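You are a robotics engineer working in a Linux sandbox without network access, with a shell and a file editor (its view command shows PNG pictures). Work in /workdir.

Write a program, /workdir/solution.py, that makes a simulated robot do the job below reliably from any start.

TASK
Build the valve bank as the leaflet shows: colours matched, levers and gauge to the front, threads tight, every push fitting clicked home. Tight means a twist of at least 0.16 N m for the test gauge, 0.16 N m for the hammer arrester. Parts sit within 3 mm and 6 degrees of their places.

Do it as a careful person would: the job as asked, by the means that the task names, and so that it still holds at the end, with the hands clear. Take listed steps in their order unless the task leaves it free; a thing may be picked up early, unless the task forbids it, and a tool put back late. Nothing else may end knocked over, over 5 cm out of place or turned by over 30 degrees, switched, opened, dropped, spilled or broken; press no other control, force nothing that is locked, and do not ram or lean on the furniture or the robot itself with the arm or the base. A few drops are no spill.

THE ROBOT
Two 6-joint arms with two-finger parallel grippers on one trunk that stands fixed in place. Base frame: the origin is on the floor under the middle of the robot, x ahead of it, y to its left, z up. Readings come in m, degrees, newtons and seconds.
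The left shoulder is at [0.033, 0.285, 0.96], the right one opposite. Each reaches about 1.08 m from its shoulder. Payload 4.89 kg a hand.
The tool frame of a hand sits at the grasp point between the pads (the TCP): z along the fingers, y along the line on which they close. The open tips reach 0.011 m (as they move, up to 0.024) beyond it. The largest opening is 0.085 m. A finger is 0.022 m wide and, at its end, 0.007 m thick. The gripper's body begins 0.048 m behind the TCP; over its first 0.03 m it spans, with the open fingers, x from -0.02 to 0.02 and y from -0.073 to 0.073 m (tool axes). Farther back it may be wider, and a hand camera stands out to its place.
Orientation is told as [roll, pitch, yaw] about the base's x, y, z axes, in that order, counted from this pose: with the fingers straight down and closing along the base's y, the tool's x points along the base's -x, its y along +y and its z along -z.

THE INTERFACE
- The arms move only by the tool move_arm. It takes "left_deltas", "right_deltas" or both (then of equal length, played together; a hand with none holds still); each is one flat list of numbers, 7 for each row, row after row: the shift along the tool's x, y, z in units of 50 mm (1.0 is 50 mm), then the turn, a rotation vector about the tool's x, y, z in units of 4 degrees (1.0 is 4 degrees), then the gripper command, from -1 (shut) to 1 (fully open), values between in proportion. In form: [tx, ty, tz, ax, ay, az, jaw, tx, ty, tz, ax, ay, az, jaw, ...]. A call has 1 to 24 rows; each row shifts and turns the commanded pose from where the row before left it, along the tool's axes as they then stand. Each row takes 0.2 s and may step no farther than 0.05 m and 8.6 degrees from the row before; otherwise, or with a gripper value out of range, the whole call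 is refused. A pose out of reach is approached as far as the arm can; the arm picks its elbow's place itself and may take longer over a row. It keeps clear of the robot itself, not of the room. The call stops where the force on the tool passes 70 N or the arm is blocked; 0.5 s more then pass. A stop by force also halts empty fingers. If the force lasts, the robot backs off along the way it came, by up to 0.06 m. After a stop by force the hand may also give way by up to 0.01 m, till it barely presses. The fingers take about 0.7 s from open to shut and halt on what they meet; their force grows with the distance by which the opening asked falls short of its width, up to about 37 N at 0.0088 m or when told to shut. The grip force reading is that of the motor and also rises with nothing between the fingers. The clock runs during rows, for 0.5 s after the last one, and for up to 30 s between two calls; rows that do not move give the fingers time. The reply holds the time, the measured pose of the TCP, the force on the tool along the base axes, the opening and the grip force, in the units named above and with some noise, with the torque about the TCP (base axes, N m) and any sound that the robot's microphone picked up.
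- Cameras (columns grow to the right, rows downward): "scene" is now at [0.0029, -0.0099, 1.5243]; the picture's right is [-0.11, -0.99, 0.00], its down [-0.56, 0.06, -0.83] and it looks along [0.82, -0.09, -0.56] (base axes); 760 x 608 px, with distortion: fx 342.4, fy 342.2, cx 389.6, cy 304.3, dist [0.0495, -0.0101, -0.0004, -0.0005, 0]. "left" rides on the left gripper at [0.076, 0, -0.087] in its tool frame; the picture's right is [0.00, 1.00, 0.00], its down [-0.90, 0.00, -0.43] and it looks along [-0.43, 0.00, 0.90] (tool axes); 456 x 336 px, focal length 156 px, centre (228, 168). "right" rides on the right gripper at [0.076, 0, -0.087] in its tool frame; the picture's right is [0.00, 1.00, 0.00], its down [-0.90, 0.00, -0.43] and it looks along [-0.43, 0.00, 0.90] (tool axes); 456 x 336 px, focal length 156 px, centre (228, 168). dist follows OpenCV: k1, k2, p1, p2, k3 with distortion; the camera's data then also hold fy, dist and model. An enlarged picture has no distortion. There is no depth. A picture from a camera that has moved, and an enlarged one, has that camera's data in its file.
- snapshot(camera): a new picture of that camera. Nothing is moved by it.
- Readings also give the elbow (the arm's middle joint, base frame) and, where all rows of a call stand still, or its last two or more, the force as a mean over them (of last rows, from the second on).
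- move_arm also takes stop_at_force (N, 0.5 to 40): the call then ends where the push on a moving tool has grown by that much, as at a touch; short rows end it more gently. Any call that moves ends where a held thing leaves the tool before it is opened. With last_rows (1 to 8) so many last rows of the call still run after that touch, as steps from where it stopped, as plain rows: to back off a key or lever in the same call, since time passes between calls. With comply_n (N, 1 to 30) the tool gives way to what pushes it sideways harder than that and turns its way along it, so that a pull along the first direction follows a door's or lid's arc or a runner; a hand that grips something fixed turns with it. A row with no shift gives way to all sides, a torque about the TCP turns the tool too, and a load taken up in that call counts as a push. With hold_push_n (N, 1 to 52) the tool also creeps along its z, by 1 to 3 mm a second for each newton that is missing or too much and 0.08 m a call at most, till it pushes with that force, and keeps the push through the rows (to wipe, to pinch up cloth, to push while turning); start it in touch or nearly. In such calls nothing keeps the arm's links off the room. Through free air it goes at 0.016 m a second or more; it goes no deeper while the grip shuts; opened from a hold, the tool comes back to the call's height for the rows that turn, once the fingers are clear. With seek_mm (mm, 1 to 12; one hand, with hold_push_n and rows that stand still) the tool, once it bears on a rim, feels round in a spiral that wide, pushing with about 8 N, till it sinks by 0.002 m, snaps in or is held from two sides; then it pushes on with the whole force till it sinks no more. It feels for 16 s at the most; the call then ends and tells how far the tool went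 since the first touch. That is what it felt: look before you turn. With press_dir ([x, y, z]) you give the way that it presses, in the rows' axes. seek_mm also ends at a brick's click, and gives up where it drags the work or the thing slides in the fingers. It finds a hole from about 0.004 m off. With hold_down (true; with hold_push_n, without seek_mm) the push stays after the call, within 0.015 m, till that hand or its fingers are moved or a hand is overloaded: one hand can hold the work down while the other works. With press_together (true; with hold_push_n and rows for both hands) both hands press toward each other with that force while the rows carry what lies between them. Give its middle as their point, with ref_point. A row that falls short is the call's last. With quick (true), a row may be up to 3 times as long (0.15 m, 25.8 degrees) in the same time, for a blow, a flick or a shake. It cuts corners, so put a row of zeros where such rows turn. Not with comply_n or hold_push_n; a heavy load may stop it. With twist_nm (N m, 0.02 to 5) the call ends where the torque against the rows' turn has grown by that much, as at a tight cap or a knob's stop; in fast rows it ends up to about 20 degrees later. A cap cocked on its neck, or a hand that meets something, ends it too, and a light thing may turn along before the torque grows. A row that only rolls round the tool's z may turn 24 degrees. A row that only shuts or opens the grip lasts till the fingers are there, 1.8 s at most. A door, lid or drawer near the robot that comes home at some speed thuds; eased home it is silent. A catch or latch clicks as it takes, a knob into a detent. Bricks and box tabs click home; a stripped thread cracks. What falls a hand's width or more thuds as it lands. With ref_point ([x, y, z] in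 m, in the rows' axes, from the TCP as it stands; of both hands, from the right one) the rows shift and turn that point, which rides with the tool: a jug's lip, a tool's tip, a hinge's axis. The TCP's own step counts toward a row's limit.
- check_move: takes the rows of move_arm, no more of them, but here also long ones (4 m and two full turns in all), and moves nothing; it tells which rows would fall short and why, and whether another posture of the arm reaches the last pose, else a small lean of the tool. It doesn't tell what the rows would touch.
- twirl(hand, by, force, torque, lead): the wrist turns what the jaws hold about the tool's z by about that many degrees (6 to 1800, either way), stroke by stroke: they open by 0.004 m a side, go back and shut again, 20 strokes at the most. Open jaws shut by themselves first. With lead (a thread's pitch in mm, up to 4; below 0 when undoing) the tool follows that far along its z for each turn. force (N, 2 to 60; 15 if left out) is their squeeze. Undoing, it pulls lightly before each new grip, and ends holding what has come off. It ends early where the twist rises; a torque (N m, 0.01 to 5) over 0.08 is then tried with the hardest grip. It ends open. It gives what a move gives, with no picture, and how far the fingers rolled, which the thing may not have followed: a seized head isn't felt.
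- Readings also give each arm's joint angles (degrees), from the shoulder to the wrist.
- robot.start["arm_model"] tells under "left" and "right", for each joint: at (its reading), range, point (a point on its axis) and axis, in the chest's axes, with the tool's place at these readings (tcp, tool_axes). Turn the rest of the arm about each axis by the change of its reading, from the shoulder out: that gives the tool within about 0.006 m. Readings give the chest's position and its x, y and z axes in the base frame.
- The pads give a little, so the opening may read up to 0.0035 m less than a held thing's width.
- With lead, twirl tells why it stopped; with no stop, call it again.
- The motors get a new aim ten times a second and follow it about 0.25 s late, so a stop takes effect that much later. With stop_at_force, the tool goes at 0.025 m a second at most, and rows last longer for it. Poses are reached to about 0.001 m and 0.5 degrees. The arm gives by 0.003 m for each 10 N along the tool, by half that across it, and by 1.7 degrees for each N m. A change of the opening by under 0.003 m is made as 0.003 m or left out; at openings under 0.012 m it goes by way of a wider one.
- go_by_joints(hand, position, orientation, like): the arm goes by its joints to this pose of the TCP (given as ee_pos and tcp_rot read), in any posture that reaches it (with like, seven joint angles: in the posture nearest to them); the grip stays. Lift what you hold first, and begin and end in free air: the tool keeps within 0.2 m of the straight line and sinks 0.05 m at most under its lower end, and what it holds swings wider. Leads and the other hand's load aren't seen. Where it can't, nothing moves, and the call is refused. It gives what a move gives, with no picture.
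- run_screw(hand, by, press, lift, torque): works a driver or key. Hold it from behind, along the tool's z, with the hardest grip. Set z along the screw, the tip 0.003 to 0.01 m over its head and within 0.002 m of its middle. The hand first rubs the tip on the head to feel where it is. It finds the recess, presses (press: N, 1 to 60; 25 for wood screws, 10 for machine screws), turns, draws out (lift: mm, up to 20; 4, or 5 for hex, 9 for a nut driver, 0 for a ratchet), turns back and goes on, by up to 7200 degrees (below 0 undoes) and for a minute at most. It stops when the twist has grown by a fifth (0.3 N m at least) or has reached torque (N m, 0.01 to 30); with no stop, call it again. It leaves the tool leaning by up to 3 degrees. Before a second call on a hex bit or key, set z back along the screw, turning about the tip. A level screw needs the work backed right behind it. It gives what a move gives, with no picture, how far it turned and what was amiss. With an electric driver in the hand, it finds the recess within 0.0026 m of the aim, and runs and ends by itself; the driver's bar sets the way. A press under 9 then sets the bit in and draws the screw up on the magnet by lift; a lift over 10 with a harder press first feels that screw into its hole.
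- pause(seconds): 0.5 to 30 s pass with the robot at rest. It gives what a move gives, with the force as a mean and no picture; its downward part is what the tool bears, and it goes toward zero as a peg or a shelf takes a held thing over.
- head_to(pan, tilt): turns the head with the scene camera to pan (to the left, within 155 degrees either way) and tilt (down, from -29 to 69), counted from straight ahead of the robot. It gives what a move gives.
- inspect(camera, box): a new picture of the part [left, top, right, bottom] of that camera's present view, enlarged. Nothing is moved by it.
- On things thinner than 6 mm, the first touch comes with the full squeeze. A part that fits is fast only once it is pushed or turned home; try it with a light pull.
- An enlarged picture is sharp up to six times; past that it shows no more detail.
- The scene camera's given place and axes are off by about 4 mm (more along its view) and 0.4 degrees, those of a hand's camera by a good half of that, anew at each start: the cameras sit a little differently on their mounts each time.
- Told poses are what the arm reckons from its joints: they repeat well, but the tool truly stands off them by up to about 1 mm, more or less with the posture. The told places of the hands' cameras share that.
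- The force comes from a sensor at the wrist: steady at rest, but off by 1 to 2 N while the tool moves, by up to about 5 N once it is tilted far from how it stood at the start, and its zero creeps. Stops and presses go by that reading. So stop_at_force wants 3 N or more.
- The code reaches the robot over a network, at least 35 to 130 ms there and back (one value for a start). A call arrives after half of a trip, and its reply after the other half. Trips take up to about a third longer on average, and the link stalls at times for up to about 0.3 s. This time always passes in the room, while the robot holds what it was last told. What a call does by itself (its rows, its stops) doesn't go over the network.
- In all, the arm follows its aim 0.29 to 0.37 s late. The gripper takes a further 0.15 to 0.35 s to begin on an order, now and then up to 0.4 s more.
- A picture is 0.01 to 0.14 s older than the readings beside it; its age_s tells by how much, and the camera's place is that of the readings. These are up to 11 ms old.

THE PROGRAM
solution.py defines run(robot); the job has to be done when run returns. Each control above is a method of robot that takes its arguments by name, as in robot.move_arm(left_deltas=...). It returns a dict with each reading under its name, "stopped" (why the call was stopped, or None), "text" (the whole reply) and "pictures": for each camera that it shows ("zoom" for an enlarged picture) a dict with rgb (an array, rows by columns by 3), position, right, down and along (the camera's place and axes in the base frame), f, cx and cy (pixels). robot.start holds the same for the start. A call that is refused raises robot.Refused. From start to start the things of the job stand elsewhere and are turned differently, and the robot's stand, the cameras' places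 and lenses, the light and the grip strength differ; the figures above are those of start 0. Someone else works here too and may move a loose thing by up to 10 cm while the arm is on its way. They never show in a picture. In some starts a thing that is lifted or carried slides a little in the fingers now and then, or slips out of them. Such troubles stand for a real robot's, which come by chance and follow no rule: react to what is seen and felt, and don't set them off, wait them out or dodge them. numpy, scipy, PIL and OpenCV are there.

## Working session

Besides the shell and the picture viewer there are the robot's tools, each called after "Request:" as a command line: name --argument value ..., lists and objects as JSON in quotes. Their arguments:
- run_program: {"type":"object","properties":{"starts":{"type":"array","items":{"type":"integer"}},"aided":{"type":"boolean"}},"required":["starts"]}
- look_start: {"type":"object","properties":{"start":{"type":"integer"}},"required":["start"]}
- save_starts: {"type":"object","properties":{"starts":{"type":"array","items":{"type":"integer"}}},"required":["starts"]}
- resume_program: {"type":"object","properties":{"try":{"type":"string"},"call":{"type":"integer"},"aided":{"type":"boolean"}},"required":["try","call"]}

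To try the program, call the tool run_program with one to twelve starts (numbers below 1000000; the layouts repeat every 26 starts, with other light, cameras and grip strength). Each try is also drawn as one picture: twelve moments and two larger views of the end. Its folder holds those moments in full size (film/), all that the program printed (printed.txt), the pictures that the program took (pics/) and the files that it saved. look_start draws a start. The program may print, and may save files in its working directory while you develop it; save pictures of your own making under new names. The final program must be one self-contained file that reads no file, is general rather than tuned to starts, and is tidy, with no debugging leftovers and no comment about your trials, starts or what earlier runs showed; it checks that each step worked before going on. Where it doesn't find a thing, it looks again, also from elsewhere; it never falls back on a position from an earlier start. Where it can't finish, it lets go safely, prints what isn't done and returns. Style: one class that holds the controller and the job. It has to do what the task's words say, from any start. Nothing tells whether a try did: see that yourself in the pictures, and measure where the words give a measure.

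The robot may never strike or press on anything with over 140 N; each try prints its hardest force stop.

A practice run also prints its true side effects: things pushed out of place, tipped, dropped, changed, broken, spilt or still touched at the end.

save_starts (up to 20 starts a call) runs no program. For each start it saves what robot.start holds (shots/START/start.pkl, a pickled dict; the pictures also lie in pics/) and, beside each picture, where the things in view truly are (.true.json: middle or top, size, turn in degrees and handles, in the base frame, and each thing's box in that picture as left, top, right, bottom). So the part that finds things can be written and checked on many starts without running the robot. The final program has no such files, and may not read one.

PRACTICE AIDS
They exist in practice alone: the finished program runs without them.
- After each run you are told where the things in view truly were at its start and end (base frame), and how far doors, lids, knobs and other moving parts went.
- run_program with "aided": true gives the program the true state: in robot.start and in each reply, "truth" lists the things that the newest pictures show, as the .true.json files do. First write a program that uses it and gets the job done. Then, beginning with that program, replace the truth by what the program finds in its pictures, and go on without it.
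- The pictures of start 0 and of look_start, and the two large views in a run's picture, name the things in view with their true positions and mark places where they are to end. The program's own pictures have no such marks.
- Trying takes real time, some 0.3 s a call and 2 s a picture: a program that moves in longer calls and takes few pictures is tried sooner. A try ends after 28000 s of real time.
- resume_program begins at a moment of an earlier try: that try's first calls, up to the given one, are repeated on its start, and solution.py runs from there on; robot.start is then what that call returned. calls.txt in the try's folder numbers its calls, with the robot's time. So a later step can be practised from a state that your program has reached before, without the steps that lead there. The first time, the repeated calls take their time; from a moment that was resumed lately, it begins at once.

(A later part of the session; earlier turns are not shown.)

```bash
cd /workdir/runs && cut -c1-190 023_start1/log.txt | head -150
```

```text
[  17   22.3]  found (12s of 18) [cover@[702, -78, 747]t0 tr1.63, cover@[682, -416, 747]t0 tr1.59, cover@[784, -518, 747]t0 tr1.58, cover@[682, -364, 747]t0 tr1.58, green tube@[698, 394, 791
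[  17   22.3]  fetch gauge@[819, 152, 823]t0
[  17   22.3]    examine [0.953, -0.27, 0.75]
[  22   53.8]      found (2s of 1) [gauge@[950, -272, 756]t73 tr1.22]
[  22   53.8]    plan (0s) [<right w50 c1.5>, <left w20 c14.0>]
[  22   53.8]    pick <right w50 c0.9 lean11 roll105 op68> gauge@[950, -272, 756]t73 tr1.22
[  25   63.9]      pre 0.71 d[-0.09 -0.46 -0.54] r[ 0.4   0.3  -0.75]
[  26   65.2]      settled 1 d[ 0.41 -0.08 -0.04] r[0.18 0.05 0.01]
[  28   69.5]      took d[0.46 0.43 0.12] r[0.18 0.05 0.01] w 0.0484 g 43.1 F [0.83 0.97 1.21]
[  29   71.2]  plan (0s) [<right w50 c0.0>, <left w20 c12.5>]
[  29   71.2]  hand_over <left w20 c12.5>
[  34   82.6]    held 0.77 0.81 0.81 tool axes: d[ 0.44 -0.2  -0.02] r[ 0.52 -0.24 -0.42] w 0.0484
[  37   87.0]    settled 3 d[ 0.37  0.67 -0.64] r[-0.12  0.06 -0.12]
[  39   90.6]    took d[-0.08  0.17 -0.17] r[-0.04  0.37 -0.13] w 0.022 g 44.4 F [-0.62  0.32  2.23]
[  41   93.3]  plan (0s) [<left w20 c0.3>]
[  41   93.3]  mount <left w20 c0.3 lean0 roll100 op38> gauge@[819, 152, 823]t0
[  45  102.6]    register [-0.25 -0.05 -0.53]
[  45  102.6]    register [-0.13  0.   -0.17]
[  45  102.6]    held 0.68 0.68 0.67 tool axes: d[-0.76  0.18 -1.51] r[ 0.35 -0.91  0.15] w 0.022
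[  46  105.0]    settled 1 d[-0.07 -0.11 -0.3 ] r[ 0.    0.08 -0.01]
[  47  105.0]    !! stopped in row 4 (left hand): the force on the tool changed by as much as was asked; the commanded pose now li | heard None
[  47  106.5]    screw d[-0.37 -0.41  4.4 ] r[ 0.    0.08 -0.01]
[  47  106.5]    screw_in left gauge@[819, 152, 823]t0 @[820.3, 152.9, 868.9] z[-0.01, -0.02, -1.0]
[  48  112.5]        d[-0.67 -0.51  3.6 ] r[  0.02   0.16 179.89] F [ 4.6 -3.3  2.5] M [-0.08, 0.02, 0.04] w 0.022
[  49  115.1]        d[-0.77 -0.41  3.4 ] r[  0.18   0.01 179.89] F [-0.05  0.29  0.19] M [-0.06, -0.05, 0.0] w 0.0716
[  50  117.7]        d[-1.67 -0.11  1.9 ] r[ 2.01 -0.71 -0.11] F [-0.5  0.   0.1] M [-0.01, -0.07, -0.01] w 0.0716
[  51  118.8]        d[-1.67 -0.41 -0.3 ] r[ 0.81 -0.61  0.39] F [-0.5  0.3  0. ] M [-0.05, -0.06, 0.0] w 0.0716
[  52  120.0]        d[-0.57 -0.01  3.2 ] r[ 1.4  -0.11 -0.11] F [ 0.   0.5 -0.2] M [-0.09, 0.01, 0.0] w 0.0716
[  53  121.1]        d[-0.57 -1.01  2.1 ] r[ 0.8  -0.11 -0.11] F [0.1 0.6 0.8] M [-0.09, 0.03, 0.0] w 0.0716
[  53  121.1]      settled 3 d[ 0.3  -0.45  0.1 ] r[-0.1   0.2  -0.11]
[  54  123.0]        d[-0.47 -1.01  2.2 ] r[ 0.9  -0.11 -0.11] F [0.43 0.73 0.72] M [-0.1, 0.06, 0.0] w 0.022
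[  55  128.2]        d[-0.77 -0.01  1.4 ] r[  0.34   1.26 179.78] F [-1.2  0.7  3.2] M [-0.05, -0.02, 0.03] w 0.022
[  56  129.9]        d[-0.57 -0.91 -0.2 ] r[  0.49   1.26 179.68] F [-0.62  0.69  0.67] M [-0.11, -0.04, -0.02] w 0.0725
[  57  132.4]        d[-1.07 -0.61 -0.3 ] r[ 1.11 -0.31  0.09] F [-0.3  0.3 -0.1] M [-0.05, -0.04, -0.01] w 0.0725
[  58  133.5]        d[-1.17 -1.41  0.3 ] r[ 1.1  -0.31 -0.11] F [-0.4  0.5 -0.3] M [-0.09, -0.05, -0.01] w 0.0725
[  59  134.7]        d[-0.87 -0.61  2.3 ] r[ 0.71 -0.31  0.29] F [-0.2  0.4 -0.9] M [-0.06, -0.03, 0.0] w 0.0725
[  59  134.7]      settled 2 d[-0.   -0.05  0.3 ] r[-0.2  -0.    0.29]
[  60  136.4]        d[-0.47 -0.71  2.1 ] r[ 0.71 -0.41  0.29] F [ 0.73  0.42 -0.65] M [-0.07, -0.09, 0.0] w 0.022
[  61  141.5]        d[-0.77 -0.81  1.1 ] r[  -0.8    -1.11 -179.8 ] F [-0.1  0.8  3.8] M [-0.11, -0.03, 0.04] w 0.022
[  62  143.2]        d[-0.97 -0.51 -0.7 ] r[  -0.02   -1.11 -179.91] F [-0.26  0.95  0.99] M [-0.17, -0.01, 0.0] w 0.0719
[  63  145.9]        d[-1.07 -0.51 -0.5 ] r[ 1.11 -0.21  0.29] F [0.  0.4 0.5] M [-0.06, 0.0, 0.0] w 0.0719
[  64  147.0]        d[-0.97  0.29  0.4 ] r[ 0.61 -0.71  0.09] F [-0.7  1.  -0.1] M [-0.16, -0.1, 0.0] w 0.0719
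[  65  148.1]        d[-0.67 -0.61  1.4 ] r[ 1.1  -0.21  0.09] F [-0.5  0.4 -0.3] M [-0.07, -0.07, 0.0] w 0.0719
[  65  148.1]      settled 2 d[ 0.2  -0.05 -0.6 ] r[0.2  0.1  0.09]
[  66  149.9]        d[-0.47 -0.71  1.4 ] r[ 1.11 -0.31  0.19] F [ 0.01  0.28 -0.21] M [-0.03, -0.09, 0.0] w 0.022
[  67  155.0]        d[-0.67 -0.51  0.7 ] r[  -0.49   -1.58 -179.9 ] F [-1.6  3.9  3.8] M [-0.13, -0.04, 0.04] w 0.022
[  68  157.3]        d[-0.77 -0.51  0.7 ] r[  0.49   1.74 179.98] F [-0.56  1.1  -0.36] M [-0.13, -0.09, 0.01] w 0.0719
[  69  159.9]        d[-0.77 -0.71 -1.9 ] r[ 1.21 -0.51  0.29] F [-0.3  0.6 -0.4] M [-0.09, -0.04, 0.0] w 0.0719
[  70  161.1]        d[-0.87 -0.71 -0.9 ] r[ 1.21 -0.51 -0.01] F [-0.2  0.7 -0.3] M [-0.12, -0.04, -0.01] w 0.0719
[  71  162.2]        d[-1.27 -0.81  2.2 ] r[ 0.7  -0.01  0.09] F [-0.4  0.6  0.1] M [-0.09, -0.06, 0.0] w 0.0719
[  71  162.2]      settled 2 d[-0.4  -0.25  0.2 ] r[-0.2   0.3   0.09]
[  72  163.9]        d[-0.47 -0.81  2.7 ] r[ 0.7  -0.11  0.09] F [0.74 0.3  0.12] M [-0.08, -0.09, 0.0] w 0.022
[  73  169.0]        d[-0.67 -0.21  1.9 ] r[  0.34   1.11 179.99] F [-0.2  0.8  4.2] M [-0.09, 0.05, 0.01] w 0.022
[  74  170.6]        d[-0.77 -1.11  0.3 ] r[  0.49   1.11 179.99] F [-0.4   0.61  1.05] M [-0.04, -0.08, -0.01] w 0.0725
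[  75  173.1]        d[-1.07 -1.11 -0.  ] r[ 1.21 -0.51 -0.01] F [-0.2  0.9 -0.6] M [-0.14, -0.03, 0.0] w 0.0725
[  76  174.2]        d[-1.07 -1.21  0.1 ] r[ 1.2  -0.51 -0.21] F [-0.2  1.1 -0.4] M [-0.17, -0.04, 0.01] w 0.0725
[  77  175.4]        d[-1.17 -0.41  2.3 ] r[ 0.71 -0.51  0.29] F [ 0.   0.  -0.1] M [0.0, -0.02, -0.01] w 0.0725
[  77  175.4]      settled 2 d[-0.3   0.15  0.3 ] r[-0.2  -0.2   0.29]
[  78  177.1]        d[-0.77 -0.31  2.6 ] r[ 0.71 -0.51  0.29] F [ 1.03  0.09 -0.09] M [-0.01, -0.12, 0.0] w 0.022
[  79  177.1]      !! stopped in row 22 (left hand): the torque grew by the amount asked; the commanded pose is now the measured one | heard None
[  79  182.0]        d[-0.37 -0.61  1.9 ] r[  -0.57   -1.11 -162.4 ] F [ 1.4  0.7 -0.4] M [-0.09, 0.01, -0.17] w 0.022
[  80  183.0]        d[-0.37 -0.61  1.9 ] r[  -0.61   -0.97 -163.5 ] F [-0.4  0.8 -0.1] M [-0.15, -0.11, 0.18] w 0.022
[  81  183.9]        d[-0.27 -0.61  1.9 ] r[  -0.63   -0.97 -165.3 ] F [0.  0.7 0.2] M [-0.11, -0.02, 0.19] w 0.022
[  82  184.8]        d[-0.27 -0.61  1.9 ] r[  -0.65   -0.97 -167.2 ] F [-0.2  0.5 -0.1] M [-0.1, -0.03, 0.2] w 0.022
[  83  185.8]        d[-0.37 -0.61  1.8 ] r[  -0.66   -1.11 -169.4 ] F [-0.3  0.5  0. ] M [-0.12, -0.05, 0.23] w 0.022
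[  84  186.7]        d[-0.37 -0.61  1.8 ] r[  -0.69   -1.11 -171.3 ] F [-0.6  0.6 -0.1] M [-0.1, -0.09, 0.26] w 0.022
[  85  187.6]        d[-0.37 -0.71  1.8 ] r[  -0.72   -1.11 -173.4 ] F [-0.5  0.3  0. ] M [-0.07, -0.07, 0.29] w 0.022
[  86  188.6]        d[-0.37 -0.71  1.8 ] r[  -0.74   -1.11 -175.4 ] F [-0.3  0.9 -0.3] M [-0.14, -0.04, 0.3] w 0.022
[  87  189.5]        d[-0.37 -0.71  1.8 ] r[  -0.77   -1.11 -177.4 ] F [-0.3  0.9  0. ] M [-0.15, -0.05, 0.29] w 0.022
[  88  190.4]        d[-0.37 -0.71  1.8 ] r[  -0.8    -1.11 -179.5 ] F [-0.6  1.1  0. ] M [-0.18, -0.1, 0.28] w 0.022
[  89  191.3]        d[-0.37 -0.61  1.8 ] r[  0.81   1.1  179.59] F [-0.4  0.8  0.3] M [-0.16, -0.05, 0.76] w 0.022
[  91  194.0]  check gauge@[819, 152, 823]t0
[  93  194.0]    register [ 0.12 -0.86 -0.84]
[  93  194.0]    register [ 0.03 -0.01 -0.25]
[  93  194.0]  check 0.60 d[ 0.82  0.24 -0.31] r[ 0.07 -1.46  1.23]
[  93  194.0]  fetch arrester@[820, -172, 835]t0
[  93  194.0]    examine [0.878, -0.161, 0.753]
[  98  208.7]      found (1s of 1) [arrester@[879, -162, 753]t91 tr1.32]
[  98  208.7]    plan (3s) [<right w27 c1.3>, <left w27 c10.3>, <right w27 c20.5>]
[  98  208.7]    pick <right w27 c0.2 lean6 roll-31 op45> arrester@[879, -162, 753]t91 tr1.32
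[ 100  217.2]      pre 0.77 d[-0.19  0.24 -0.24] r[ 0.19 -0.22  0.05]
[ 101  218.4]      settled 1 d[0.13 0.09 0.09] r[-0.2   0.18 -0.16]
[ 103  222.5]      took d[-0.82  0.27  0.41] r[-0.2   0.18 -0.16] w 0.0264 g 43.6 F [-0.13  0.64  0.99]
[ 104  224.3]  plan (0s) [<right w27 c0.0>, <left w27 c9.0>, <right w27 c19.3>]
[ 104  224.3]  hand_over <left w27 c9.0>
[ 109  236.4]    held 0.65 0.67 0.61 tool axes: d[-1.17  0.49  0.04] r[ 0.   -0.21  0.16] w 0.0264
[ 110  238.7]    settled 1 d[ 0.39 -0.35  0.49] r[ 0.03 -0.2  -0.18]
[ 112  242.2]    took d[-0.11 -0.23  0.02] r[ 0.08 -0.07 -0.18] w 0.0264 g 43.9 F [-0.38 -0.43  2.5 ]
[ 114  244.9]  plan (0s) [<left w27 c0.0>, <right w27 c10.3>]
[ 114  244.9]  hand_over <right w27 c10.3>
[ 119  259.8]    held 0.72 0.72 0.71 tool axes: d[-0.19  0.25 -0.81] r[ 0.29  0.45 -0.5 ] w 0.0264
[ 120  262.0]    settled 1 d[-0.49  0.18 -0.44] r[ 0.02  0.08 -0.09]
[ 122  265.7]    took d[-0.23 -0.16  0.05] r[ 0.04  0.03 -0.08] w 0.0261 g 43.9 F [ 1.84  2.11 -0.77]
[ 124  268.8]  plan (0s) [<right w27 c0.1>]
[ 124  268.8]  mount <right w27 c0.1 lean0 roll-52 op45> arrester@[820, -172, 835]t0
[ 128  277.9]    register [ 0.28  1.13 -0.34]
[ 128  277.9]    register [ 0.07 -0.05 -0.26]
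[ 128  277.9]    held 0.76 0.77 0.76 tool axes: d[ 0.52 -0.63 -0.6 ] r[ 0.81 -1.27  0.01] w 0.0261
[ 129  280.4]    settled 1 d[-0.14  0.34  0.07] r[ 0.04 -0.23 -0.08]
[ 130  280.4]    !! stopped in row 4 (right hand): the force on the tool changed by as much as was asked; the commanded pose now l | heard None
[ 130  281.9]    screw d[-0.44  0.04  3.57] r[ 0.04 -0.23 -0.08]
[ 130  281.9]    screw_in right arrester@[820, -172, 835]t0 @[821.2, -170.9, 877.5] z[-0.02, -0.01, -1.0]
[ 131  287.5]        d[-2.34 -2.26  2.67] r[  0.5   -0.02 179.72] F [-0.1  0.7  3.9] M [-0.14, 0.1, 0.04] w 0.0261
[ 132  288.8]        d[-2.24 -2.26  1.67] r[  -0.5     0.02 -179.88] F [0.62 0.29 1.12] M [0.02, 0.11, 0.01] w 0.0487
[ 133  291.3]        d[-2.14 -2.06  1.97] r[ 1.5  -2.11  0.12] F [0.4 0.3 0.5] M [-0.02, 0.08, 0.04] w 0.0487
[ 134  292.5]        d[-1.94  0.34  1.27] r[ 0.49 -1.06  0.53] F [ 0.3 -0.1  0.4] M [0.0, 0.04, 0.0] w 0.0487
[ 135  293.6]        d[-0.84 -1.16  1.97] r[ 0.99 -1.59 -0.08] F [ 0.4 -0.6  1. ] M [0.07, 0.08, 0.01] w 0.0487
[ 135  293.6]      settled 2 d[ 0.63 -0.45 -0.03] r[ 0.3  -0.29 -0.08]
[ 136  295.1]        d[-1.14 -1.06  2.07] r[ 1.04 -1.5  -0.08] F [-0.09 -0.18  0.72] M [0.13, 0.19, 0.01] w 0.0261
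[ 137  300.2]        d[-1.54 -1.06  1.37] r[  2.14   1.57 179.8 ] F [ 2.3 -1.1  3.8] M [0.0, 0.08, 0.05] w 0.0261
[ 138  302.0]        d[-1.54 -1.16  1.37] r[  2.14   1.56 179.7 ] F [0.22 0.45 0.31] M [-0.05, 0.03, 0.02] w 0.0487
[ 139  304.5]        d[-2.64 -0.36 -1.03] r[ 0.78 -1.35  0.03] F [ 0.7 -0.3  1. ] M [0.04, 0.12, -0.01] w 0.0487
[ 140  305.6]        d[-2.54 -0.46 -0.03] r[ 0.77 -1.35 -0.17] F [ 0.1 -0.1 -0.1] M [0.0, 0.01, 0.01] w 0.0487
[ 141  306.8]        d[-1.54 -0.26  2.17] r[ 0.78 -1.35  0.33] F [ 1.  -0.1  0.7] M [0.01, 0.16, 0.0] w 0.0487
[ 141  306.8]      settled 2 d[-0.07  0.45  0.17] r[ 0.09 -0.05  0.32]
[ 142  308.1]        d[-1.14 -0.46  2.37] r[ 0.73 -1.44  0.33] F [ 1.68 -0.14  0.49] M [-0.08, 0.1, 0.0] w 0.0261
[ 143  313.6]        d[-1.74 -1.46  1.57] r[  -2.2    -1.36 -179.86] F [-0.3 -1.9  4.7] M [-0.14, 0.07, 0.04] w 0.0261
[ 144  315.6]        d[-1.84 -1.56  1.57] r[  -2.12   -1.22 -179.86] F [0.37 0.87 0.41] M [-0.16, 0.05, 0.02] w 0.0487
[ 145  318.1]        d[-1.34 -0.86 -0.03] r[ 0.97 -1.22  0.42] F [0.1 0.6 0.2] M [-0.09, 0.03, 0.01] w 0.0487
[ 146  319.2]        d[-1.44  0.24  0.77] r[ 0.97 -1.23  0.22] F [0.1 0.  0.9] M [-0.01, 0.04, 0.03] w 0.0487
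[ 147  320.4]        d[-1.24 -0.86  1.97] r[ 0.97 -1.23  0.22] F [0.1 0.6 0.2] M [-0.1, 0.03, 0.01] w 0.0487
[ 147  320.4]      settled 2 d[ 0.23 -0.15 -0.03] r[0.27 0.07 0.22]
[ 148  322.5]        d[-1.04 -0.96  1.97] r[ 0.91 -1.31  0.02] F [0.67 0.34 0.46] M [-0.08, 0.01, 0.01] w 0.0261
[ 149  327.6]        d[-1.44 -1.46  1.17] r[  2.09   1.78 179.8 ] F [-2.7 -0.9  5.2] M [0.05, 0.3, 0.04] w 0.0261
[ 150  329.4]        d[-1.54 -1.46  1.17] r[  2.01   1.64 179.8 ] F [0.34 0.02 0.76] M [-0.02, 0.03, 0.0] w 0.0487
[ 151  331.9]        d[-1.04 -0.86 -0.13] r[ 0.22 -1.72  0.24] F [0.1 0.4 0.1] M [-0.05, 0.04, 0.03] w 0.0487
[ 152  333.1]        d[-0.84  0.44 -0.23] r[ 0.67 -1.75  0.13] F [ 0.4  0.3 -0.1] M [-0.04, 0.06, 0.01] w 0.0487
[ 153  334.2]        d[-1.64 -0.86  3.17] r[ 0.69 -1.3   0.03] F [0.2 0.9 0.1] M [-0.13, 0.04, 0.0] w 0.0487
[ 154  335.3]        d[-1.74 -1.06  1.87] r[ 0.69 -1.3   0.03] F [0.4 0.4 0.1] M [-0.06, 0.07, 0.0] w 0.0487
[ 154  335.3]      settled 3 d[-0.27 -0.35 -0.13] r[0.   0.   0.02]
[ 155  337.5]        d[-1.44 -1.26  2.07] r[ 0.69 -1.3   0.03] F [1.33 0.08 0.31] M [-0.17, 0.02, 0.01] w 0.0255
[ 156  342.6]        d[-1.34 -1.16  1.37] r[  2.04   1.08 179.91] F [1.  0.6 3.5] M [-0.17, 0.12, 0.04] w 0.0255
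[ 157  344.1]        d[-1.74 -0.96  0.27] r[  2.04   1.08 179.81] F [0.28 0.7  1.81] M [-0.13, 0.01, 0.02] w 0.0484
[ 158  346.7]        d[-1.74 -1.06  0.47] r[ 0.88 -1.18  0.32] F [ 0.6 -0.1  0.9] M [0.02, 0.1, 0.01] w 0.0484
[ 159  347.8]        d[-1.74 -1.06  0.47] r[ 0.88 -1.18  0.12] F [ 0.7 -0.1  0.9] M [0.01, 0.11, 0.02] w 0.0484
[ 160  348.9]        d[-1.74  0.04  2.57] r[ 0.88 -1.18  0.12] F [ 0.  -0.1  0.3] M [0.02, 0.01, 0.01] w 0.0484
[ 161  350.1]        d[-1.64 -0.96  2.57] r[ 0.88 -1.18  0.12] F [ 0.8  0.3 -0.2] M [-0.03, 0.13, 0.01] w 0.0484
[ 161  350.1]      settled 3 d[-0.17 -0.25  0.57] r[0.19 0.12 0.12]
[ 162  353.0]        d[-1.64 -1.26  1.67] r[ 0.74 -1.22  0.03] F [ 0.88 -0.72  0.09] M [0.15, 0.05, -0.02] w 0.0255
[ 163  353.0]      !! stopped in row 21 (right hand): the torque grew by the amount asked; the commanded pose is now the measured on | heard None
[ 163  357.8]        d[-1.54 -0.96  1.17] r[  -1.54   -1.62 -156.86] F [0.  1.  0.6] M [-0.1, 0.06, -0.12] w 0.0255
[ 164  359.6]        d[-1.54 -0.96  1.17] r[  -1.57   -1.61 -157.96] F [0.4 0.7 2.3] M [-0.13, 0.12, 0.16] w 0.0255
[ 165  360.5]        d[-1.24 -1.06  1.07] r[  -1.62   -1.6  -160.16] F [-0.3  0.4  3.3] M [-0.09, -0.04, 0.21] w 0.0255
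[ 166  361.5]        d[-1.24 -1.06  1.07] r[  -1.65   -1.59 -161.96] F [-0.2  0.2  3. ] M [-0.03, -0.02, 0.23] w 0.0255
[ 167  362.4]        d[-1.24 -1.06  1.07] r[  -1.69   -1.57 -163.76] F [0.1 0.4 3.6] M [-0.07, 0.02, 0.24] w 0.0255
[ 168  363.3]        d[-1.24 -1.06  1.07] r[  -1.74   -1.56 -165.96] F [0.5 0.3 2.5] M [-0.06, 0.08, 0.26] w 0.0255
[ 169  364.3]        d[-1.24 -1.06  1.07] r[  -1.78   -1.54 -167.76] F [0.  0.6 3.3] M [-0.1, 0.02, 0.29] w 0.0255
[ 170  365.2]        d[-1.24 -1.06  1.07] r[  -1.83   -1.53 -169.76] F [0.6 0.3 3.2] M [-0.06, 0.08, 0.3] w 0.0255
[ 171  366.1]        d[-1.24 -1.06  1.07] r[  -1.87   -1.51 -171.66] F [0.8 0.2 3.5] M [-0.05, 0.11, 0.32] w 0.0255
[ 172  367.0]        d[-1.24 -1.06  1.07] r[  -1.92   -1.49 -173.76] F [ 0.9 -0.2  3. ] M [-0.01, 0.12, 0.32] w 0.0255
```

```bash
cd /workdir/runs && tail -n +151 023_start1/log.txt | cut -c1-150 | sed 's/ M \[.*//' | head -190
```

```text
[ 173  368.0]        d[-1.24 -1.06  1.07] r[  -1.97   -1.48 -175.76] F [0.7 0.3 2.7]
[ 174  368.9]        d[-1.14 -0.96  1.07] r[  -2.     -1.46 -177.36] F [0.6 0.4 3.1]
[ 176  371.8]  check arrester@[820, -172, 835]t0
[ 178  371.8]    register [-0.33  0.9  -0.26]
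[ 178  371.8]    register [ 0.03 -0.07 -0.22]
[ 178  371.8]  check 0.66 d[ 0.43 -0.06 -0.87] r[-0.08 -0.19  1.45]
[ 178  371.8]  fetch red valve@[814, 80, 822]t0
[ 178  371.8]    examine [0.838, 0.302, 0.782]
[ 183  386.6]      found (5s of 2) [red valve@[838, 303, 782]t0 tr1.05, yellow valve@[768, 298, 782]t0 tr1.04]
[ 183  386.6]    plan (0s) [<left w25 c0.0>]
[ 183  386.6]    pick <left w25 c0.0 lean0 roll2 op43> red valve@[838, 303, 782]t0 tr1.05
[ 185  395.8]      pre 0.77 d[-0.12 -0.07  0.17] r[ 0.   -0.09  0.61]
[ 186  397.1]      settled 1 d[0.26 0.2  0.09] r[0.09 0.06 0.07]
[ 188  401.2]      took d[0.44 0.13 0.49] r[0.09 0.06 0.07] w 0.0249 g 44.1 F [0.04 0.33 0.44]
[ 189  402.9]  plan (0s) [<left w25 c0.0>]
[ 189  402.9]  mount <left w25 c0.0 lean0 roll15 op43> red valve@[814, 80, 822]t0
[ 192  406.8]    register [ 0.18 -0.4  -0.09]
[ 192  406.8]    register [-0.52 -0.03  0.43]
[ 192  406.8]    held 0.64 0.64 0.66 tool axes: d[ 0.34 -0.07 -0.13] r[-0.04 -0.19 -0.57] w 0.0249
[ 194  410.7]    settled 2 d[-0.61  0.07  0.78] r[ 0.02 -0.25  0.11]
[ 195  410.7]    !! stopped in row 4 (left hand): the force on the tool changed by as much as was asked; the commanded pose now li | heard None
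[ 195  412.2]    push d[-0.21 -0.33 11.78] r[ 0.02 -0.25  0.11] F [-0.3 -0.4 -1.4]
[ 195  412.2]    push_in left @[819.8, 80.8, 856.0] z[-0.0, -0.0, -1.0] [-0.2, 0.7, -0.9] 45
[ 196  413.1]        d[-0.21 -0.43 11.88] r[ 0.02 -0.25  0.11] F [-0.4  0.   0.5]
[ 197  414.0]        d[-0.31 -0.43 11.88] r[ 0.02 -0.25  0.11] F [-0.5  0.1  3.2]
[ 198  414.9]        d[-0.31 -0.43 11.78] r[ 0.02 -0.25  0.11] F [-1.   0.1  6.7]
[ 199  415.9]        d[-0.21 -0.33  9.08] r[ 0.02 -0.25  0.11] F [-0.7 -0.1  5.8]
[ 200  416.8]        d[-0.51 -0.33  7.88] r[ 0.02 -0.25  0.11] F [-0.1 -0.2  5.8]
[ 201  417.8]        d[-0.51 -0.33  6.58] r[ 0.02 -0.25  0.11] F [-0.2 -0.2  7.6]
[ 202  418.7]        d[-0.51 -0.33  6.28] r[ 0.02 -0.25  0.11] F [-0.2 -0.1  8.7]
[ 203  419.6]        d[-0.21 -0.33  5.98] r[ 0.12 -0.25  0.11] F [-0.8  0.  10.9]
[ 204  420.5]        d[-0.31 -0.33  5.28] r[ 0.12 -0.35  0.11] F [-1.7  0.3 13.8]
[ 205  421.5]        d[-0.31 -0.33  4.88] r[ 0.12 -0.35  0.11] F [-1.9  0.4 15.8]
[ 206  422.4]        d[-0.21 -0.33  4.28] r[ 0.12 -0.35  0.11] F [-2.2  0.7 17.8]
[ 207  423.3]        d[-0.61 -0.23  2.68] r[ 0.12 -0.55  0.11] F [ 0.   0.3 16.1]
[ 208  423.3]      !! None | heard snap
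[ 208  424.2]        d[-0.71 -0.23  0.88] r[ 0.12 -0.55  0.11] F [-0.1  0.8 16.1]
[ 209  425.2]        d[-0.71 -0.23  0.88] r[ 0.02 -0.55  0.11] F [1.8 0.  8.2]
[ 211  428.6]  check red valve@[814, 80, 822]t0
[ 213  428.6]    register [ 0.19 -0.41 -0.44]
[ 213  428.6]    register [-0.67 -0.08  0.51]
[ 213  428.6]  check 0.77 d[-0.06 -0.01  0.51] r[-0.04 -0.42 -0.27]
[ 213  428.6]  fetch yellow valve@[815, -100, 822]t0
[ 213  428.6]    examine [0.768, 0.298, 0.782]
[ 217  437.7]      found (2s of 1) [yellow valve@[768, 298, 782]t0 tr1.11]
[ 217  437.7]    plan (0s) [<left w25 c0.5>]
[ 217  437.7]    pick <left w25 c0.2 lean16 roll-17 op43> yellow valve@[768, 298, 782]t0 tr1.11
[ 219  442.6]      pre 0.79 d[ 0.72 -0.08 -0.07] r[ 0.02 -0.23  0.1 ]
[ 220  443.9]      settled 1 d[-0.16  0.03 -0.23] r[-0.1   0.1  -0.03]
[ 222  448.1]      took d[-0.33  0.43 -0.41] r[-0.1   0.1  -0.03] w 0.0244 g 44.0 F [-0.03 -0.38  0.82]
[ 223  449.9]  plan (0s) [<left w25 c0.2>]
[ 223  449.9]  mount <left w25 c0.2 lean16 roll8 op43> yellow valve@[815, -100, 822]t0
[ 226  454.3]    register [-0.18 -0.2   0.26]
[ 226  454.3]    register [-0.06 -0.02 -0.07]
[ 226  454.3]    held 0.66 0.66 0.66 tool axes: d[ 0.03 -0.35 -1.77] r[ 0.43 -0.26  0.53] w 0.0244
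[ 227  456.8]    settled 1 d[-0.19 -0.48 -0.47] r[-0.19  0.03 -0.07]
[ 228  456.8]    !! stopped in row 4 (left hand): the force on the tool changed by as much as was asked; the commanded pose now li | heard None
[ 228  458.3]    push d[-0.19  0.02 13.53] r[-0.19  0.03 -0.07] F [ 0.1  0.  -0.5]
[ 228  458.3]    push_in left @[816.4, -98.3, 853.5] z[0.26, -0.08, -0.96] [0.4, 0.1, -0.2] 45
[ 229  459.2]        d[-0.29  0.02 13.63] r[-0.19  0.03 -0.07] F [-0.1 -0.1  2.7]
[ 230  460.1]        d[-0.29  0.02 13.63] r[-0.22 -0.07  0.03] F [-0.1 -0.1  4.8]
[ 231  461.1]        d[-0.09  0.02 13.53] r[-0.25  0.15 -0.1 ] F [-2.5  0.7  7.7]
[ 232  462.0]        d[-0.29  0.02 13.23] r[-0.22 -0.07 -0.07] F [-0.9  0.5  8.6]
[ 233  462.9]        d[-0.59  0.02 12.83] r[-0.25 -0.16 -0.07] F [-1.   0.6 11.1]
[ 234  463.9]        d[-0.59  0.32  9.33] r[-0.25 -0.16 -0.07] F [-0.7 -0.3  7. ]
[ 235  464.8]        d[-0.29  0.12  8.43] r[-0.25 -0.16 -0.07] F [-1.5  0.1  8.2]
[ 236  465.7]        d[-0.59  0.22  7.33] r[-0.25 -0.16 -0.07] F [-1.7  0.7  9.8]
[ 237  466.7]        d[-0.69  0.22  7.33] r[-0.25 -0.16 -0.07] F [-1.9  0.9 11.2]
[ 238  467.6]        d[-0.69  0.22  7.03] r[-0.28 -0.26 -0.07] F [-2.3  1.4 14.2]
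[ 239  468.5]        d[-0.69  0.22  6.63] r[-0.28 -0.26 -0.07] F [-2.8  1.6 15.2]
[ 240  469.4]        d[-0.99  0.22  6.63] r[-0.28 -0.58 -0.04] F [-0.7  1.4 17.7]
[ 241  470.4]        d[-0.89  0.22  6.23] r[-0.31 -0.36 -0.07] F [-2.9  1.9 20.2]
[ 242  471.3]        d[-1.09  0.42  6.13] r[-0.52 -0.71  0.  ] F [-0.5 -0.4 22.3]
[ 243  472.2]        d[-1.09  0.32  6.03] r[-0.43 -0.74  0.03] F [-0.6  1.  24. ]
[ 244  473.2]        d[-1.39  0.52  5.33] r[-0.58 -0.9   0.  ] F [-1.4  0.  26.5]
[ 245  474.1]        d[-1.39  0.32  5.33] r[-0.46 -0.83  0.03] F [-1.8  2.  29.4]
[ 246  475.0]        d[-1.49  0.42  5.23] r[-0.49 -0.93  0.03] F [-2.   0.3 31.5]
[ 247  475.0]      !! None | heard snap
[ 247  475.9]        d[-0.99  0.22  0.83] r[-0.46 -0.83 -0.07] F [-1.1 -0.6 26.6]
[ 248  476.9]        d[-0.99  0.22  0.83] r[-0.37 -0.86 -0.04] F [-0.4 -1.4 16. ]
[ 250  479.9]  check yellow valve@[815, -100, 822]t0
[ 252  479.9]    register [-0.18 -0.24  0.09]
[ 252  479.9]    register [-0.14 -0.21 -0.11]
[ 252  479.9]  check 0.68 d[-0.22  0.23  0.17] r[ 0.14  0.12 -0.05]
[ 252  479.9]  fetch blue valve@[814, 20, 822]t0
[ 252  479.9]    examine [0.633, 0.308, 0.752]
[ 256  489.7]      found (1s of 1) [blue valve@[632, 309, 752]t91 tr1.28]
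[ 256  489.7]    plan (0s) [<left w38 c0.9>, <right w25 c10.1>]
[ 256  489.7]    pick <left w38 c0.0 lean1 roll-13 op55> blue valve@[632, 309, 752]t91 tr1.28
[ 258  494.8]      pre 0.88 d[-0.4  -0.03  0.07] r[ 0.08 -0.52  0.03]
[ 259  496.1]      settled 1 d[-0.35  0.21 -0.33] r[ 0.14  0.18 -0.06]
[ 263  503.8]      TROUBLE the fingers did not shut properly on the blue valve
[ 263  503.8]  fetch green valve@[814, -40, 822]t0
[ 263  503.8]    examine [0.9, 0.335, 0.766]
[ 267  512.2]      found (2s of 1) [green valve@[901, 336, 767]t89 tr1.37]
[ 267  512.2]    plan (0s) [<left w25 c1.4>, <right w25 c10.6>]
[ 267  512.2]    pick <left w25 c0.0 lean6 roll5 op43> green valve@[901, 336, 767]t89 tr1.37
[ 269  517.3]      pre 0.84 d[-0.42 -0.2  -0.07] r[ 0.17  0.52 -0.02]
[ 272  520.9]      settled 3 d[ 0.49 -0.27  0.32] r[-0.16  0.15  0.16]
[ 274  525.2]      took d[-0.16  0.03 -0.55] r[-0.12 -0.04  0.16] w 0.0244 g 43.1 F [0.   0.28 0.08]
[ 275  526.9]  plan (0s) [<left w25 c0.0>, <right w25 c9.1>]
[ 275  526.9]  hand_over <right w25 c9.1>
[ 281  541.0]    held 0.70 0.70 0.73 tool axes: d[-1.88  0.15  0.91] r[-2.52  0.15  1.05] w 0.0244
[ 283  544.5]    settled 2 d[-0.58  0.54  0.02] r[-0.09 -0.04  0.08]
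[ 285  548.1]    took d[0.61 0.43 0.28] r[-0.09 -0.04  0.08] w 0.0244 g 44.1 F [-1.94  1.04 -0.49]
[ 287  550.8]  plan (0s) [<right w25 c0.1>]
[ 287  550.8]  mount <right w25 c0.1 lean0 roll35 op43> green valve@[814, -40, 822]t0
[ 292  562.8]    register [ 0.14  0.66 -0.82]
[ 292  562.8]    register [-0.12 -0.07  0.08]
[ 292  562.8]    held 0.67 0.67 0.67 tool axes: d[-0.34 -0.3  -0.77] r[ 0.   -0.66  2.35] w 0.0244
[ 293  565.7]    settled 1 d[ 0.83 -0.35  0.11] r[ 0.21  0.12 -0.12]
[ 294  565.7]    !! stopped in row 4 (right hand): the force on the tool changed by as much as was asked; the commanded pose now l | heard None
[ 294  567.2]    push d[ 0.13 -0.05 11.31] r[ 0.11  0.15 -0.12] F [ 0.4  0.4 -1. ]
[ 294  567.2]    push_in right @[819.9, -40.1, 856.1] z[-0.01, 0.0, -1.0] [-0.5, 0.3, -0.4] 45
[ 295  568.2]        d[ 0.23 -0.05 11.31] r[ 0.11  0.15 -0.12] F [-0.2  0.   0.8]
[ 296  569.1]        d[ 0.13 -0.05 11.31] r[ 0.11  0.15 -0.12] F [ 0.2 -0.1  3.5]
[ 297  570.0]        d[ 0.13 -0.05 10.91] r[ 0.11  0.15 -0.12] F [-0.4  0.1  6.4]
[ 298  571.0]        d[ 0.43 -0.15  9.41] r[ 0.11  0.15 -0.12] F [ 0.1 -0.3  6.5]
[ 299  571.9]        d[ 0.43 -0.35  7.91] r[ 0.11  0.15 -0.12] F [-0.7 -0.3  5.7]
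[ 300  572.8]        d[ 0.23 -0.15  6.91] r[ 0.11  0.15 -0.12] F [-1.4 -0.8  7. ]
[ 301  573.7]        d[ 0.23 -0.15  6.51] r[ 0.11  0.15 -0.12] F [-1.6 -1.2  9.7]
[ 302  574.6]        d[-0.27 -0.25  5.91] r[ 0.15 -0.07 -0.12] F [ 0.2 -1.3 10.6]
[ 303  575.6]        d[-0.07 -0.15  5.61] r[ 0.08  0.05 -0.12] F [-1.9 -1.1 13.1]
[ 304  576.5]        d[ 0.13 -0.15  5.01] r[ 0.13 -0.17 -0.12] F [-0.6 -2.  15.8]
[ 305  577.4]        d[ 0.33 -0.05  4.61] r[ 0.08  0.05 -0.12] F [-2.8 -1.9 18.5]
[ 306  578.4]        d[-0.07 -0.35  4.51] r[ 0.32 -0.22 -0.12] F [-0.3  0.3 20. ]
[ 307  579.3]        d[-0.07 -0.15  4.21] r[ 0.22 -0.19 -0.12] F [-0.7 -1.4 22. ]
[ 308  579.3]      !! None | heard snap
[ 308  580.2]        d[-0.17 -0.15  0.51] r[ 0.32 -0.22 -0.12] F [-0.3  0.5 17.7]
[ 309  581.1]        d[-0.17 -0.15  0.51] r[ 0.32 -0.22 -0.12] F [1.8 1.5 9.8]
[ 311  584.2]  check green valve@[814, -40, 822]t0
[ 313  584.2]    register [ 0.    0.89 -0.59]
[ 313  584.2]    register [-0.22 -0.07  0.1 ]
[ 313  584.2]  check 0.77 d[0.04 0.09 0.09] r[ 0.27  0.22 -0.34]
[ 313  584.2]  fetch blue valve@[814, 20, 822]t0
[ 313  584.2]    examine [0.632, 0.309, 0.752]
[ 318  598.6]      found (1s of 1) [blue valve@[633, 312, 752]t90 tr1.30]
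[ 318  598.6]    plan (0s) [<left w38 c0.9>, <right w25 c10.2>]
[ 318  598.6]    pick <left w38 c0.0 lean1 roll-14 op55> blue valve@[633, 312, 752]t90 tr1.30
[ 320  604.1]      pre 0.89 d[-0.39 -0.    0.38] r[ 0.18 -0.34  0.01]
[ 323  607.6]      settled 3 d[-0.12 -0.27 -0.54] r[-0.04 -0.14  0.03]
[ 327  615.4]      TROUBLE the fingers did not shut properly on the blue valve
[ 327  615.4]  fetch blue valve@[814, 20, 822]t0
[ 327  615.4]    examine [0.633, 0.312, 0.752]
[ 331  623.5]      found (1s of 1) [blue valve@[633, 316, 752]t90 tr1.32]
[ 331  623.5]    plan (0s) [<left w38 c0.9>, <right w25 c10.2>]
[ 331  623.5]    pick <left w38 c0.0 lean1 roll-15 op55> blue valve@[633, 316, 752]t90 tr1.32
[ 333  628.9]      pre 0.88 d[-0.19 -0.61  0.29] r[ 0.15 -0.32  0.04]
[ 334  630.2]      settled 1 d[-0.32 -0.42  0.71] r[ 0.12 -0.03  0.02]
[ 336  633.9]      took d[-0.31 -0.54  0.11] r[ 0.12 -0.03 -0.08] w 0.0377 g 44.0 F [0.17 0.71 0.35]
[ 337  635.6]  plan (0s) [<left w38 c0.0>, <right w25 c9.2>]
[ 337  635.6]  hand_over <right w25 c9.2>
[ 342  647.9]    held 0.67 0.67 0.67 tool axes: d[-1.61 -1.04  1.34] r[-2.55  0.56 -0.41] w 0.0377
[ 343  650.3]    settled 1 d[-0.04 -0.5   0.54] r[ 0.11  0.29 -0.13]
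[ 345  653.8]    took d[ 0.89 -0.06  0.59] r[ 0.09 -0.25 -0.13] w 0.0249 g 44.0 F [-0.91  1.37  0.45]
[ 347  656.6]  plan (0s) [<right w25 c0.1>]
[ 347  656.6]  mount <right w25 c0.1 lean8 roll3 op43> blue valve@[814, 20, 822]t0
[ 351  667.2]    register [ 0.62  0.75 -0.96]
[ 351  667.2]    register [-0.12 -0.02  0.08]
[ 351  667.2]    held 0.70 0.70 0.70 tool axes: d[ 1.34  0.81 -1.9 ] r[-0.42 -0.49  1.58] w 0.0244
[ 352  669.9]    settled 1 d[ 0.17 -0.01  0.73] r[ 0.12 -0.23 -0.05]
[ 353  669.9]    !! stopped in row 5 (right hand): the force on the tool changed by as much as was asked; the commanded pose now l | heard None
[ 353  671.5]    push d[-0.13  0.29 11.33] r[ 0.18 -0.1  -0.03] F [-0.7  0.5 -4.4]
[ 353  671.5]    push_in right @[818.8, 19.4, 855.2] z[0.13, 0.03, -0.99] [0.2, 0.2, 0.2] 45
[ 354  672.4]        d[ 0.07  0.49 11.83] r[ 0.08  0.18 -0.04] F [-1.9  1.4 -0.8]
[ 355  673.3]        d[-0.03  0.39 11.83] r[ 0.12  0.09 -0.03] F [-1.5  2.2  2.6]
[ 356  674.2]        d[-0.03  0.59 11.43] r[-0.07  0.02 -0.06] F [-2.1  0.6  3.9]
[ 357  675.2]        d[ 0.07  0.49 10.03] r[-0.1   0.11 -0.06] F [-2.1  0.7  3.4]
[ 358  676.1]        d[-0.13  0.49  8.03] r[-0.1   0.11 -0.06] F [-2.3  0.6  3.8]
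[ 359  677.2]        d[-0.23  0.49  7.63] r[-0.04 -0.08 -0.06] F [-1.   0.6  6.1]
[ 360  678.1]        d[-0.23  0.79  7.03] r[-0.1  -0.2  -0.07] F [-0.3  0.2  8.1]
[ 361  679.0]        d[-0.13  0.79  6.73] r[-0.13 -0.11 -0.07] F [-2.8 -0.6  9.5]
[ 362  680.0]        d[-0.43  0.59  6.13] r[-0.06 -0.3  -0.07] F [-1.2 -0.7 11.9]
[ 363  680.9]        d[-0.43  0.59  5.63] r[-0.03 -0.39 -0.07] F [-0.5 -0.4 14. ]
[ 364  681.8]        d[-0.63  0.69  5.33] r[-0.12 -0.42 -0.09] F [-1.3 -0.8 15.9]
[ 365  682.8]        d[-0.63  0.69  5.03] r[-0.12 -0.42 -0.09] F [-1.3 -1.  17.4]
[ 366  682.8]      !! None | heard snap
[ 366  683.7]        d[-0.53  0.39  1.43] r[ 0.1  -0.45 -0.06] F [-2.8 -0.1 14.2]
[ 367  684.6]        d[-0.53  0.39  1.43] r[ 0.1  -0.45 -0.06] F [-1.4  0.1  8.9]
[ 369  688.1]  check blue valve@[814, 20, 822]t0
[ 371  688.1]    register [ 0.66  0.99 -1.26]
[ 371  688.1]    register [-0.3   0.03  0.15]
[ 371  688.1]  check 0.75 d[-0.42 -0.03  0.54] r[-0.77  1.04  0.36]
```

```bash
cd /workdir/runs && grep -v "^\[[ 0-9.]*\]        d\[" 023_start0/log.txt | cut -c1-170 | awk '/TROUBLE/{n++} n<2' | grep -v "register\|settled\|!! stop\|push_in\|screw_in" | tail -62; echo; cut -c1-170 023_start3/log.txt | head -20; grep -n "^ *\(26[01]\|32[45]\)" 023_start1/calls.txt | cut -c1-200
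```

```text
[ 117  251.9]    held 0.69 0.73 0.68 tool axes: d[ 0.45 -0.08  0.65] r[-0.01  0.61  0.01] w 0.0263
[ 120  257.7]    took d[-0.09  0.06 -0.09] r[-0.14 -0.16 -0.01] w 0.0263 g 36.6 F [ 4.04 -0.44  2.24]
[ 122  260.4]  plan (0s) [<right w27 c0.1>]
[ 122  260.4]  mount <right w27 c0.1 lean0 roll-52 op45> arrester@[820, -172, 835]t0
[ 126  269.6]    held 0.75 0.75 0.74 tool axes: d[0.16 0.56 0.38] r[ 0.26 -0.63  0.  ] w 0.0263
[ 128  273.6]    screw d[-0.21  0.24  3.48] r[-0.   -0.09 -0.09]
[ 173  361.1]  check arrester@[820, -172, 835]t0
[ 175  361.1]  check 0.66 d[ 0.41 -0.23 -1.13] r[-0.1  -0.29 -1.52]
[ 175  361.1]  fetch blue valve@[815, 20, 822]t0
[ 175  361.1]    examine [0.68, 0.325, 0.782]
[ 180  375.3]      found (5s of 2) [yellow valve@[750, 323, 782]t0 tr1.14, blue valve@[680, 325, 782]t0 tr1.09]
[ 180  375.3]    plan (0s) [<left w25 c0.1>]
[ 180  375.3]    pick <left w25 c0.1 lean0 roll-24 op43> blue valve@[680, 325, 782]t0 tr1.09
[ 182  384.9]      pre 0.78 d[0.18 0.05 0.26] r[ 0.28 -0.29 -0.18]
[ 185  390.8]      took d[ 0.16  0.75 -0.5 ] r[ 0.18  0.13 -0.16] w 0.0244 g 36.1 F [ 0.15  0.18 -0.07]
[ 186  392.5]  plan (0s) [<left w25 c0.1>]
[ 186  392.5]  mount <left w25 c0.1 lean0 roll1 op43> blue valve@[815, 20, 822]t0
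[ 189  396.2]    held 0.63 0.64 0.63 tool axes: d[ 0.2  -0.51 -0.93] r[ 0.62 -0.4   0.47] w 0.0244
[ 191  400.4]    push d[-0.21 -0.13 10.47] r[-0.1  -0.29 -0.06] F [ 0.2  0.1 -3.8]
[ 204  411.9]      !! None | heard snap
[ 207  417.4]  check blue valve@[815, 20, 822]t0
[ 209  417.4]  check 0.73 d[-0.08  0.01  0.11] r[-0.08 -0.03  0.23]
[ 209  417.4]  fetch green valve@[815, -40, 822]t0
[ 209  417.4]    examine [0.89, 0.318, 0.782]
[ 213  426.9]      found (1s of 1) [green valve@[890, 319, 782]t0 tr1.14]
[ 213  426.9]    plan (0s) [<left w25 c0.2>]
[ 213  426.9]    pick <left w25 c0.1 lean8 roll-23 op43> green valve@[890, 319, 782]t0 tr1.14
[ 215  431.4]      pre 0.79 d[0.08 0.03 0.14] r[ 0.05 -0.21 -0.16]
[ 218  437.1]      took d[0.37 0.25 0.21] r[0.02 0.15 0.1 ] w 0.0244 g 37.5 F [0.29 0.23 0.53]
[ 219  438.8]  plan (0s) [<left w25 c0.1>]
[ 219  438.8]  mount <left w25 c0.1 lean8 roll5 op43> green valve@[815, -40, 822]t0
[ 222  443.5]    held 0.68 0.68 0.68 tool axes: d[ 0.06 -0.17 -0.52] r[ 0.54 -0.59  0.52] w 0.0244
[ 224  447.7]    push d[ 0.09  0.28 10.7 ] r[-0.15  0.05 -0.13] F [ 0.4 -0.6 -3.6]
[ 237  459.1]      !! None | heard snap
[ 240  464.2]  check green valve@[815, -40, 822]t0
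[ 242  464.2]  check 0.74 d[-0.11  0.04  0.08] r[-0.06  0.02 -0.38]
[ 242  464.2]  fetch yellow valve@[815, -100, 822]t0
[ 242  464.2]    examine [0.75, 0.323, 0.782]
[ 246  473.8]      found (5s of 2) [red valve@[799, 338, 766]t90 tr1.28, yellow valve@[750, 323, 782]t0 tr1.18]
[ 246  473.8]    plan (0s) [<left w25 c0.5>]
[ 246  473.8]    pick <left w25 c0.3 lean16 roll-25 op43> yellow valve@[750, 323, 782]t0 tr1.18
[ 248  482.2]      pre 0.80 d[ 0.65 -0.25 -0.12] r[ 0.12 -0.17 -0.12]
[ 253  490.2]      took d[-0.22  0.6   0.46] r[ 0.06  0.04 -0.22] w 0.0244 g 37.1 F [-0.2   0.38  0.79]
[ 254  491.9]  plan (0s) [<left w25 c0.2>]
[ 254  491.9]  mount <left w25 c0.2 lean16 roll8 op43> yellow valve@[815, -100, 822]t0
[ 257  496.4]    held 0.66 0.67 0.68 tool axes: d[-0.01  0.25  0.01] r[ 0.11 -0.25 -0.17] w 0.0244
[ 259  500.6]    push d[-0.04  0.17 11.64] r[-0.13 -0.24 -0.02] F [ 1.2  0.8 -2.5]
[ 275  515.3]      !! None | heard snap
[ 278  520.5]  check yellow valve@[815, -100, 822]t0
[ 280  520.5]  check 0.68 d[ 0.01  0.01 -0.01] r[ 0.07 -0.14 -0.37]
[ 280  520.5]  fetch red valve@[815, 80, 822]t0
[ 280  520.5]    examine [0.799, 0.338, 0.766]
[ 284  531.1]      found (2s of 1) [red valve@[799, 338, 765]t90 tr1.34]
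[ 284  531.1]    plan (4s) [<left w56 c3.5>, <right w38 c15.9>]
[ 284  531.1]    pick <left w56 c0.2 lean6 roll-54 op74> red valve@[799, 338, 765]t90 tr1.34
[ 286  538.7]      pre 0.93 d[-0.39  0.05  0.47] r[-0.07 -0.2   0.07]
[ 289  544.6]      took d[-0.05  0.23 -0.49] r[-0.01  0.12 -0.14] w 0.0559 g 36.5 F [ 0.12 -0.63  0.53]
[ 290  546.3]  plan (1s) [<left w56 c0.0>, <right w38 c12.4>]
[ 290  546.3]  hand_over <right w38 c12.4>
[ 291  552.0]    TROUBLE the right hand has no clear way
[ 291  552.0]  plan (1s) [<left w56 c0.0>, <right w38 c12.4>]
[ 291  552.0]  hand_over <right w38 c12.4>

[  17   23.1]  found (10s of 18) [cover@[659, -530, 747]t0 tr1.63, cover@[924, -146, 747]t0 tr1.61, cover@[650, -270, 747]t0 tr1.60, cover@[880, -602, 747]t0 tr1.60, yell
[  17   23.1]  fetch gauge@[821, 52, 823]t0
[  17   23.1]    examine [0.761, -0.473, 0.762]
[  22   51.2]      found (2s of 1) [gauge@[758, -471, 765]t89 tr1.16]
[  22   51.2]    plan (0s) [<right w50 c0.2>, <left w20 c9.5>]
[  22   51.2]    pick <right w50 c0.2 lean1 roll70 op68> gauge@[758, -471, 765]t89 tr1.16
[  24   58.7]      pre 0.87 d[ 0.05 -0.53 -0.64] r[-0.25  0.23  0.04]
[  25   60.0]      settled 1 d[-0.12  0.27  0.21] r[-0.13  0.31  0.2 ]
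[  27   64.3]      took d[-0.16 -0.59  0.51] r[-0.08 -0.18 -0.3 ] w 0.0483 g 45.4 F [-0.3   0.05  0.06]
[  28   66.1]  plan (0s) [<right w50 c0.0>, <left w20 c9.3>]
[  28   66.1]  hand_over <left w20 c9.3>
[  32   74.6]    held 0.73 0.74 0.72 tool axes: d[-1.37 -0.41  4.79] r[0.11 2.46 0.03] w 0.0483
[  32   74.6]  plan (0s) [<right w50 c0.0>, <left w20 c9.3>]
[  32   74.6]  hand_over <left w20 c9.3>
[  32   74.6]    TROUBLE the left hand has no clear way
[  32   74.6]  plan (0s) [<right w50 c0.0>, <left w20 c9.3>]
[  32   74.6]  hand_over <left w20 c9.3>
[  32   74.6]    TROUBLE the left hand has no clear way
[  32   74.6]  plan (0s) [<right w50 c0.0>, <left w20 c9.3>]
[  32   74.6]  hand_over <left w20 c9.3>
260:260 498.2 s move_arm
261:261 500.5 s move_arm
324:324 609.8 s move_arm
325:325 611.7 s move_arm
```

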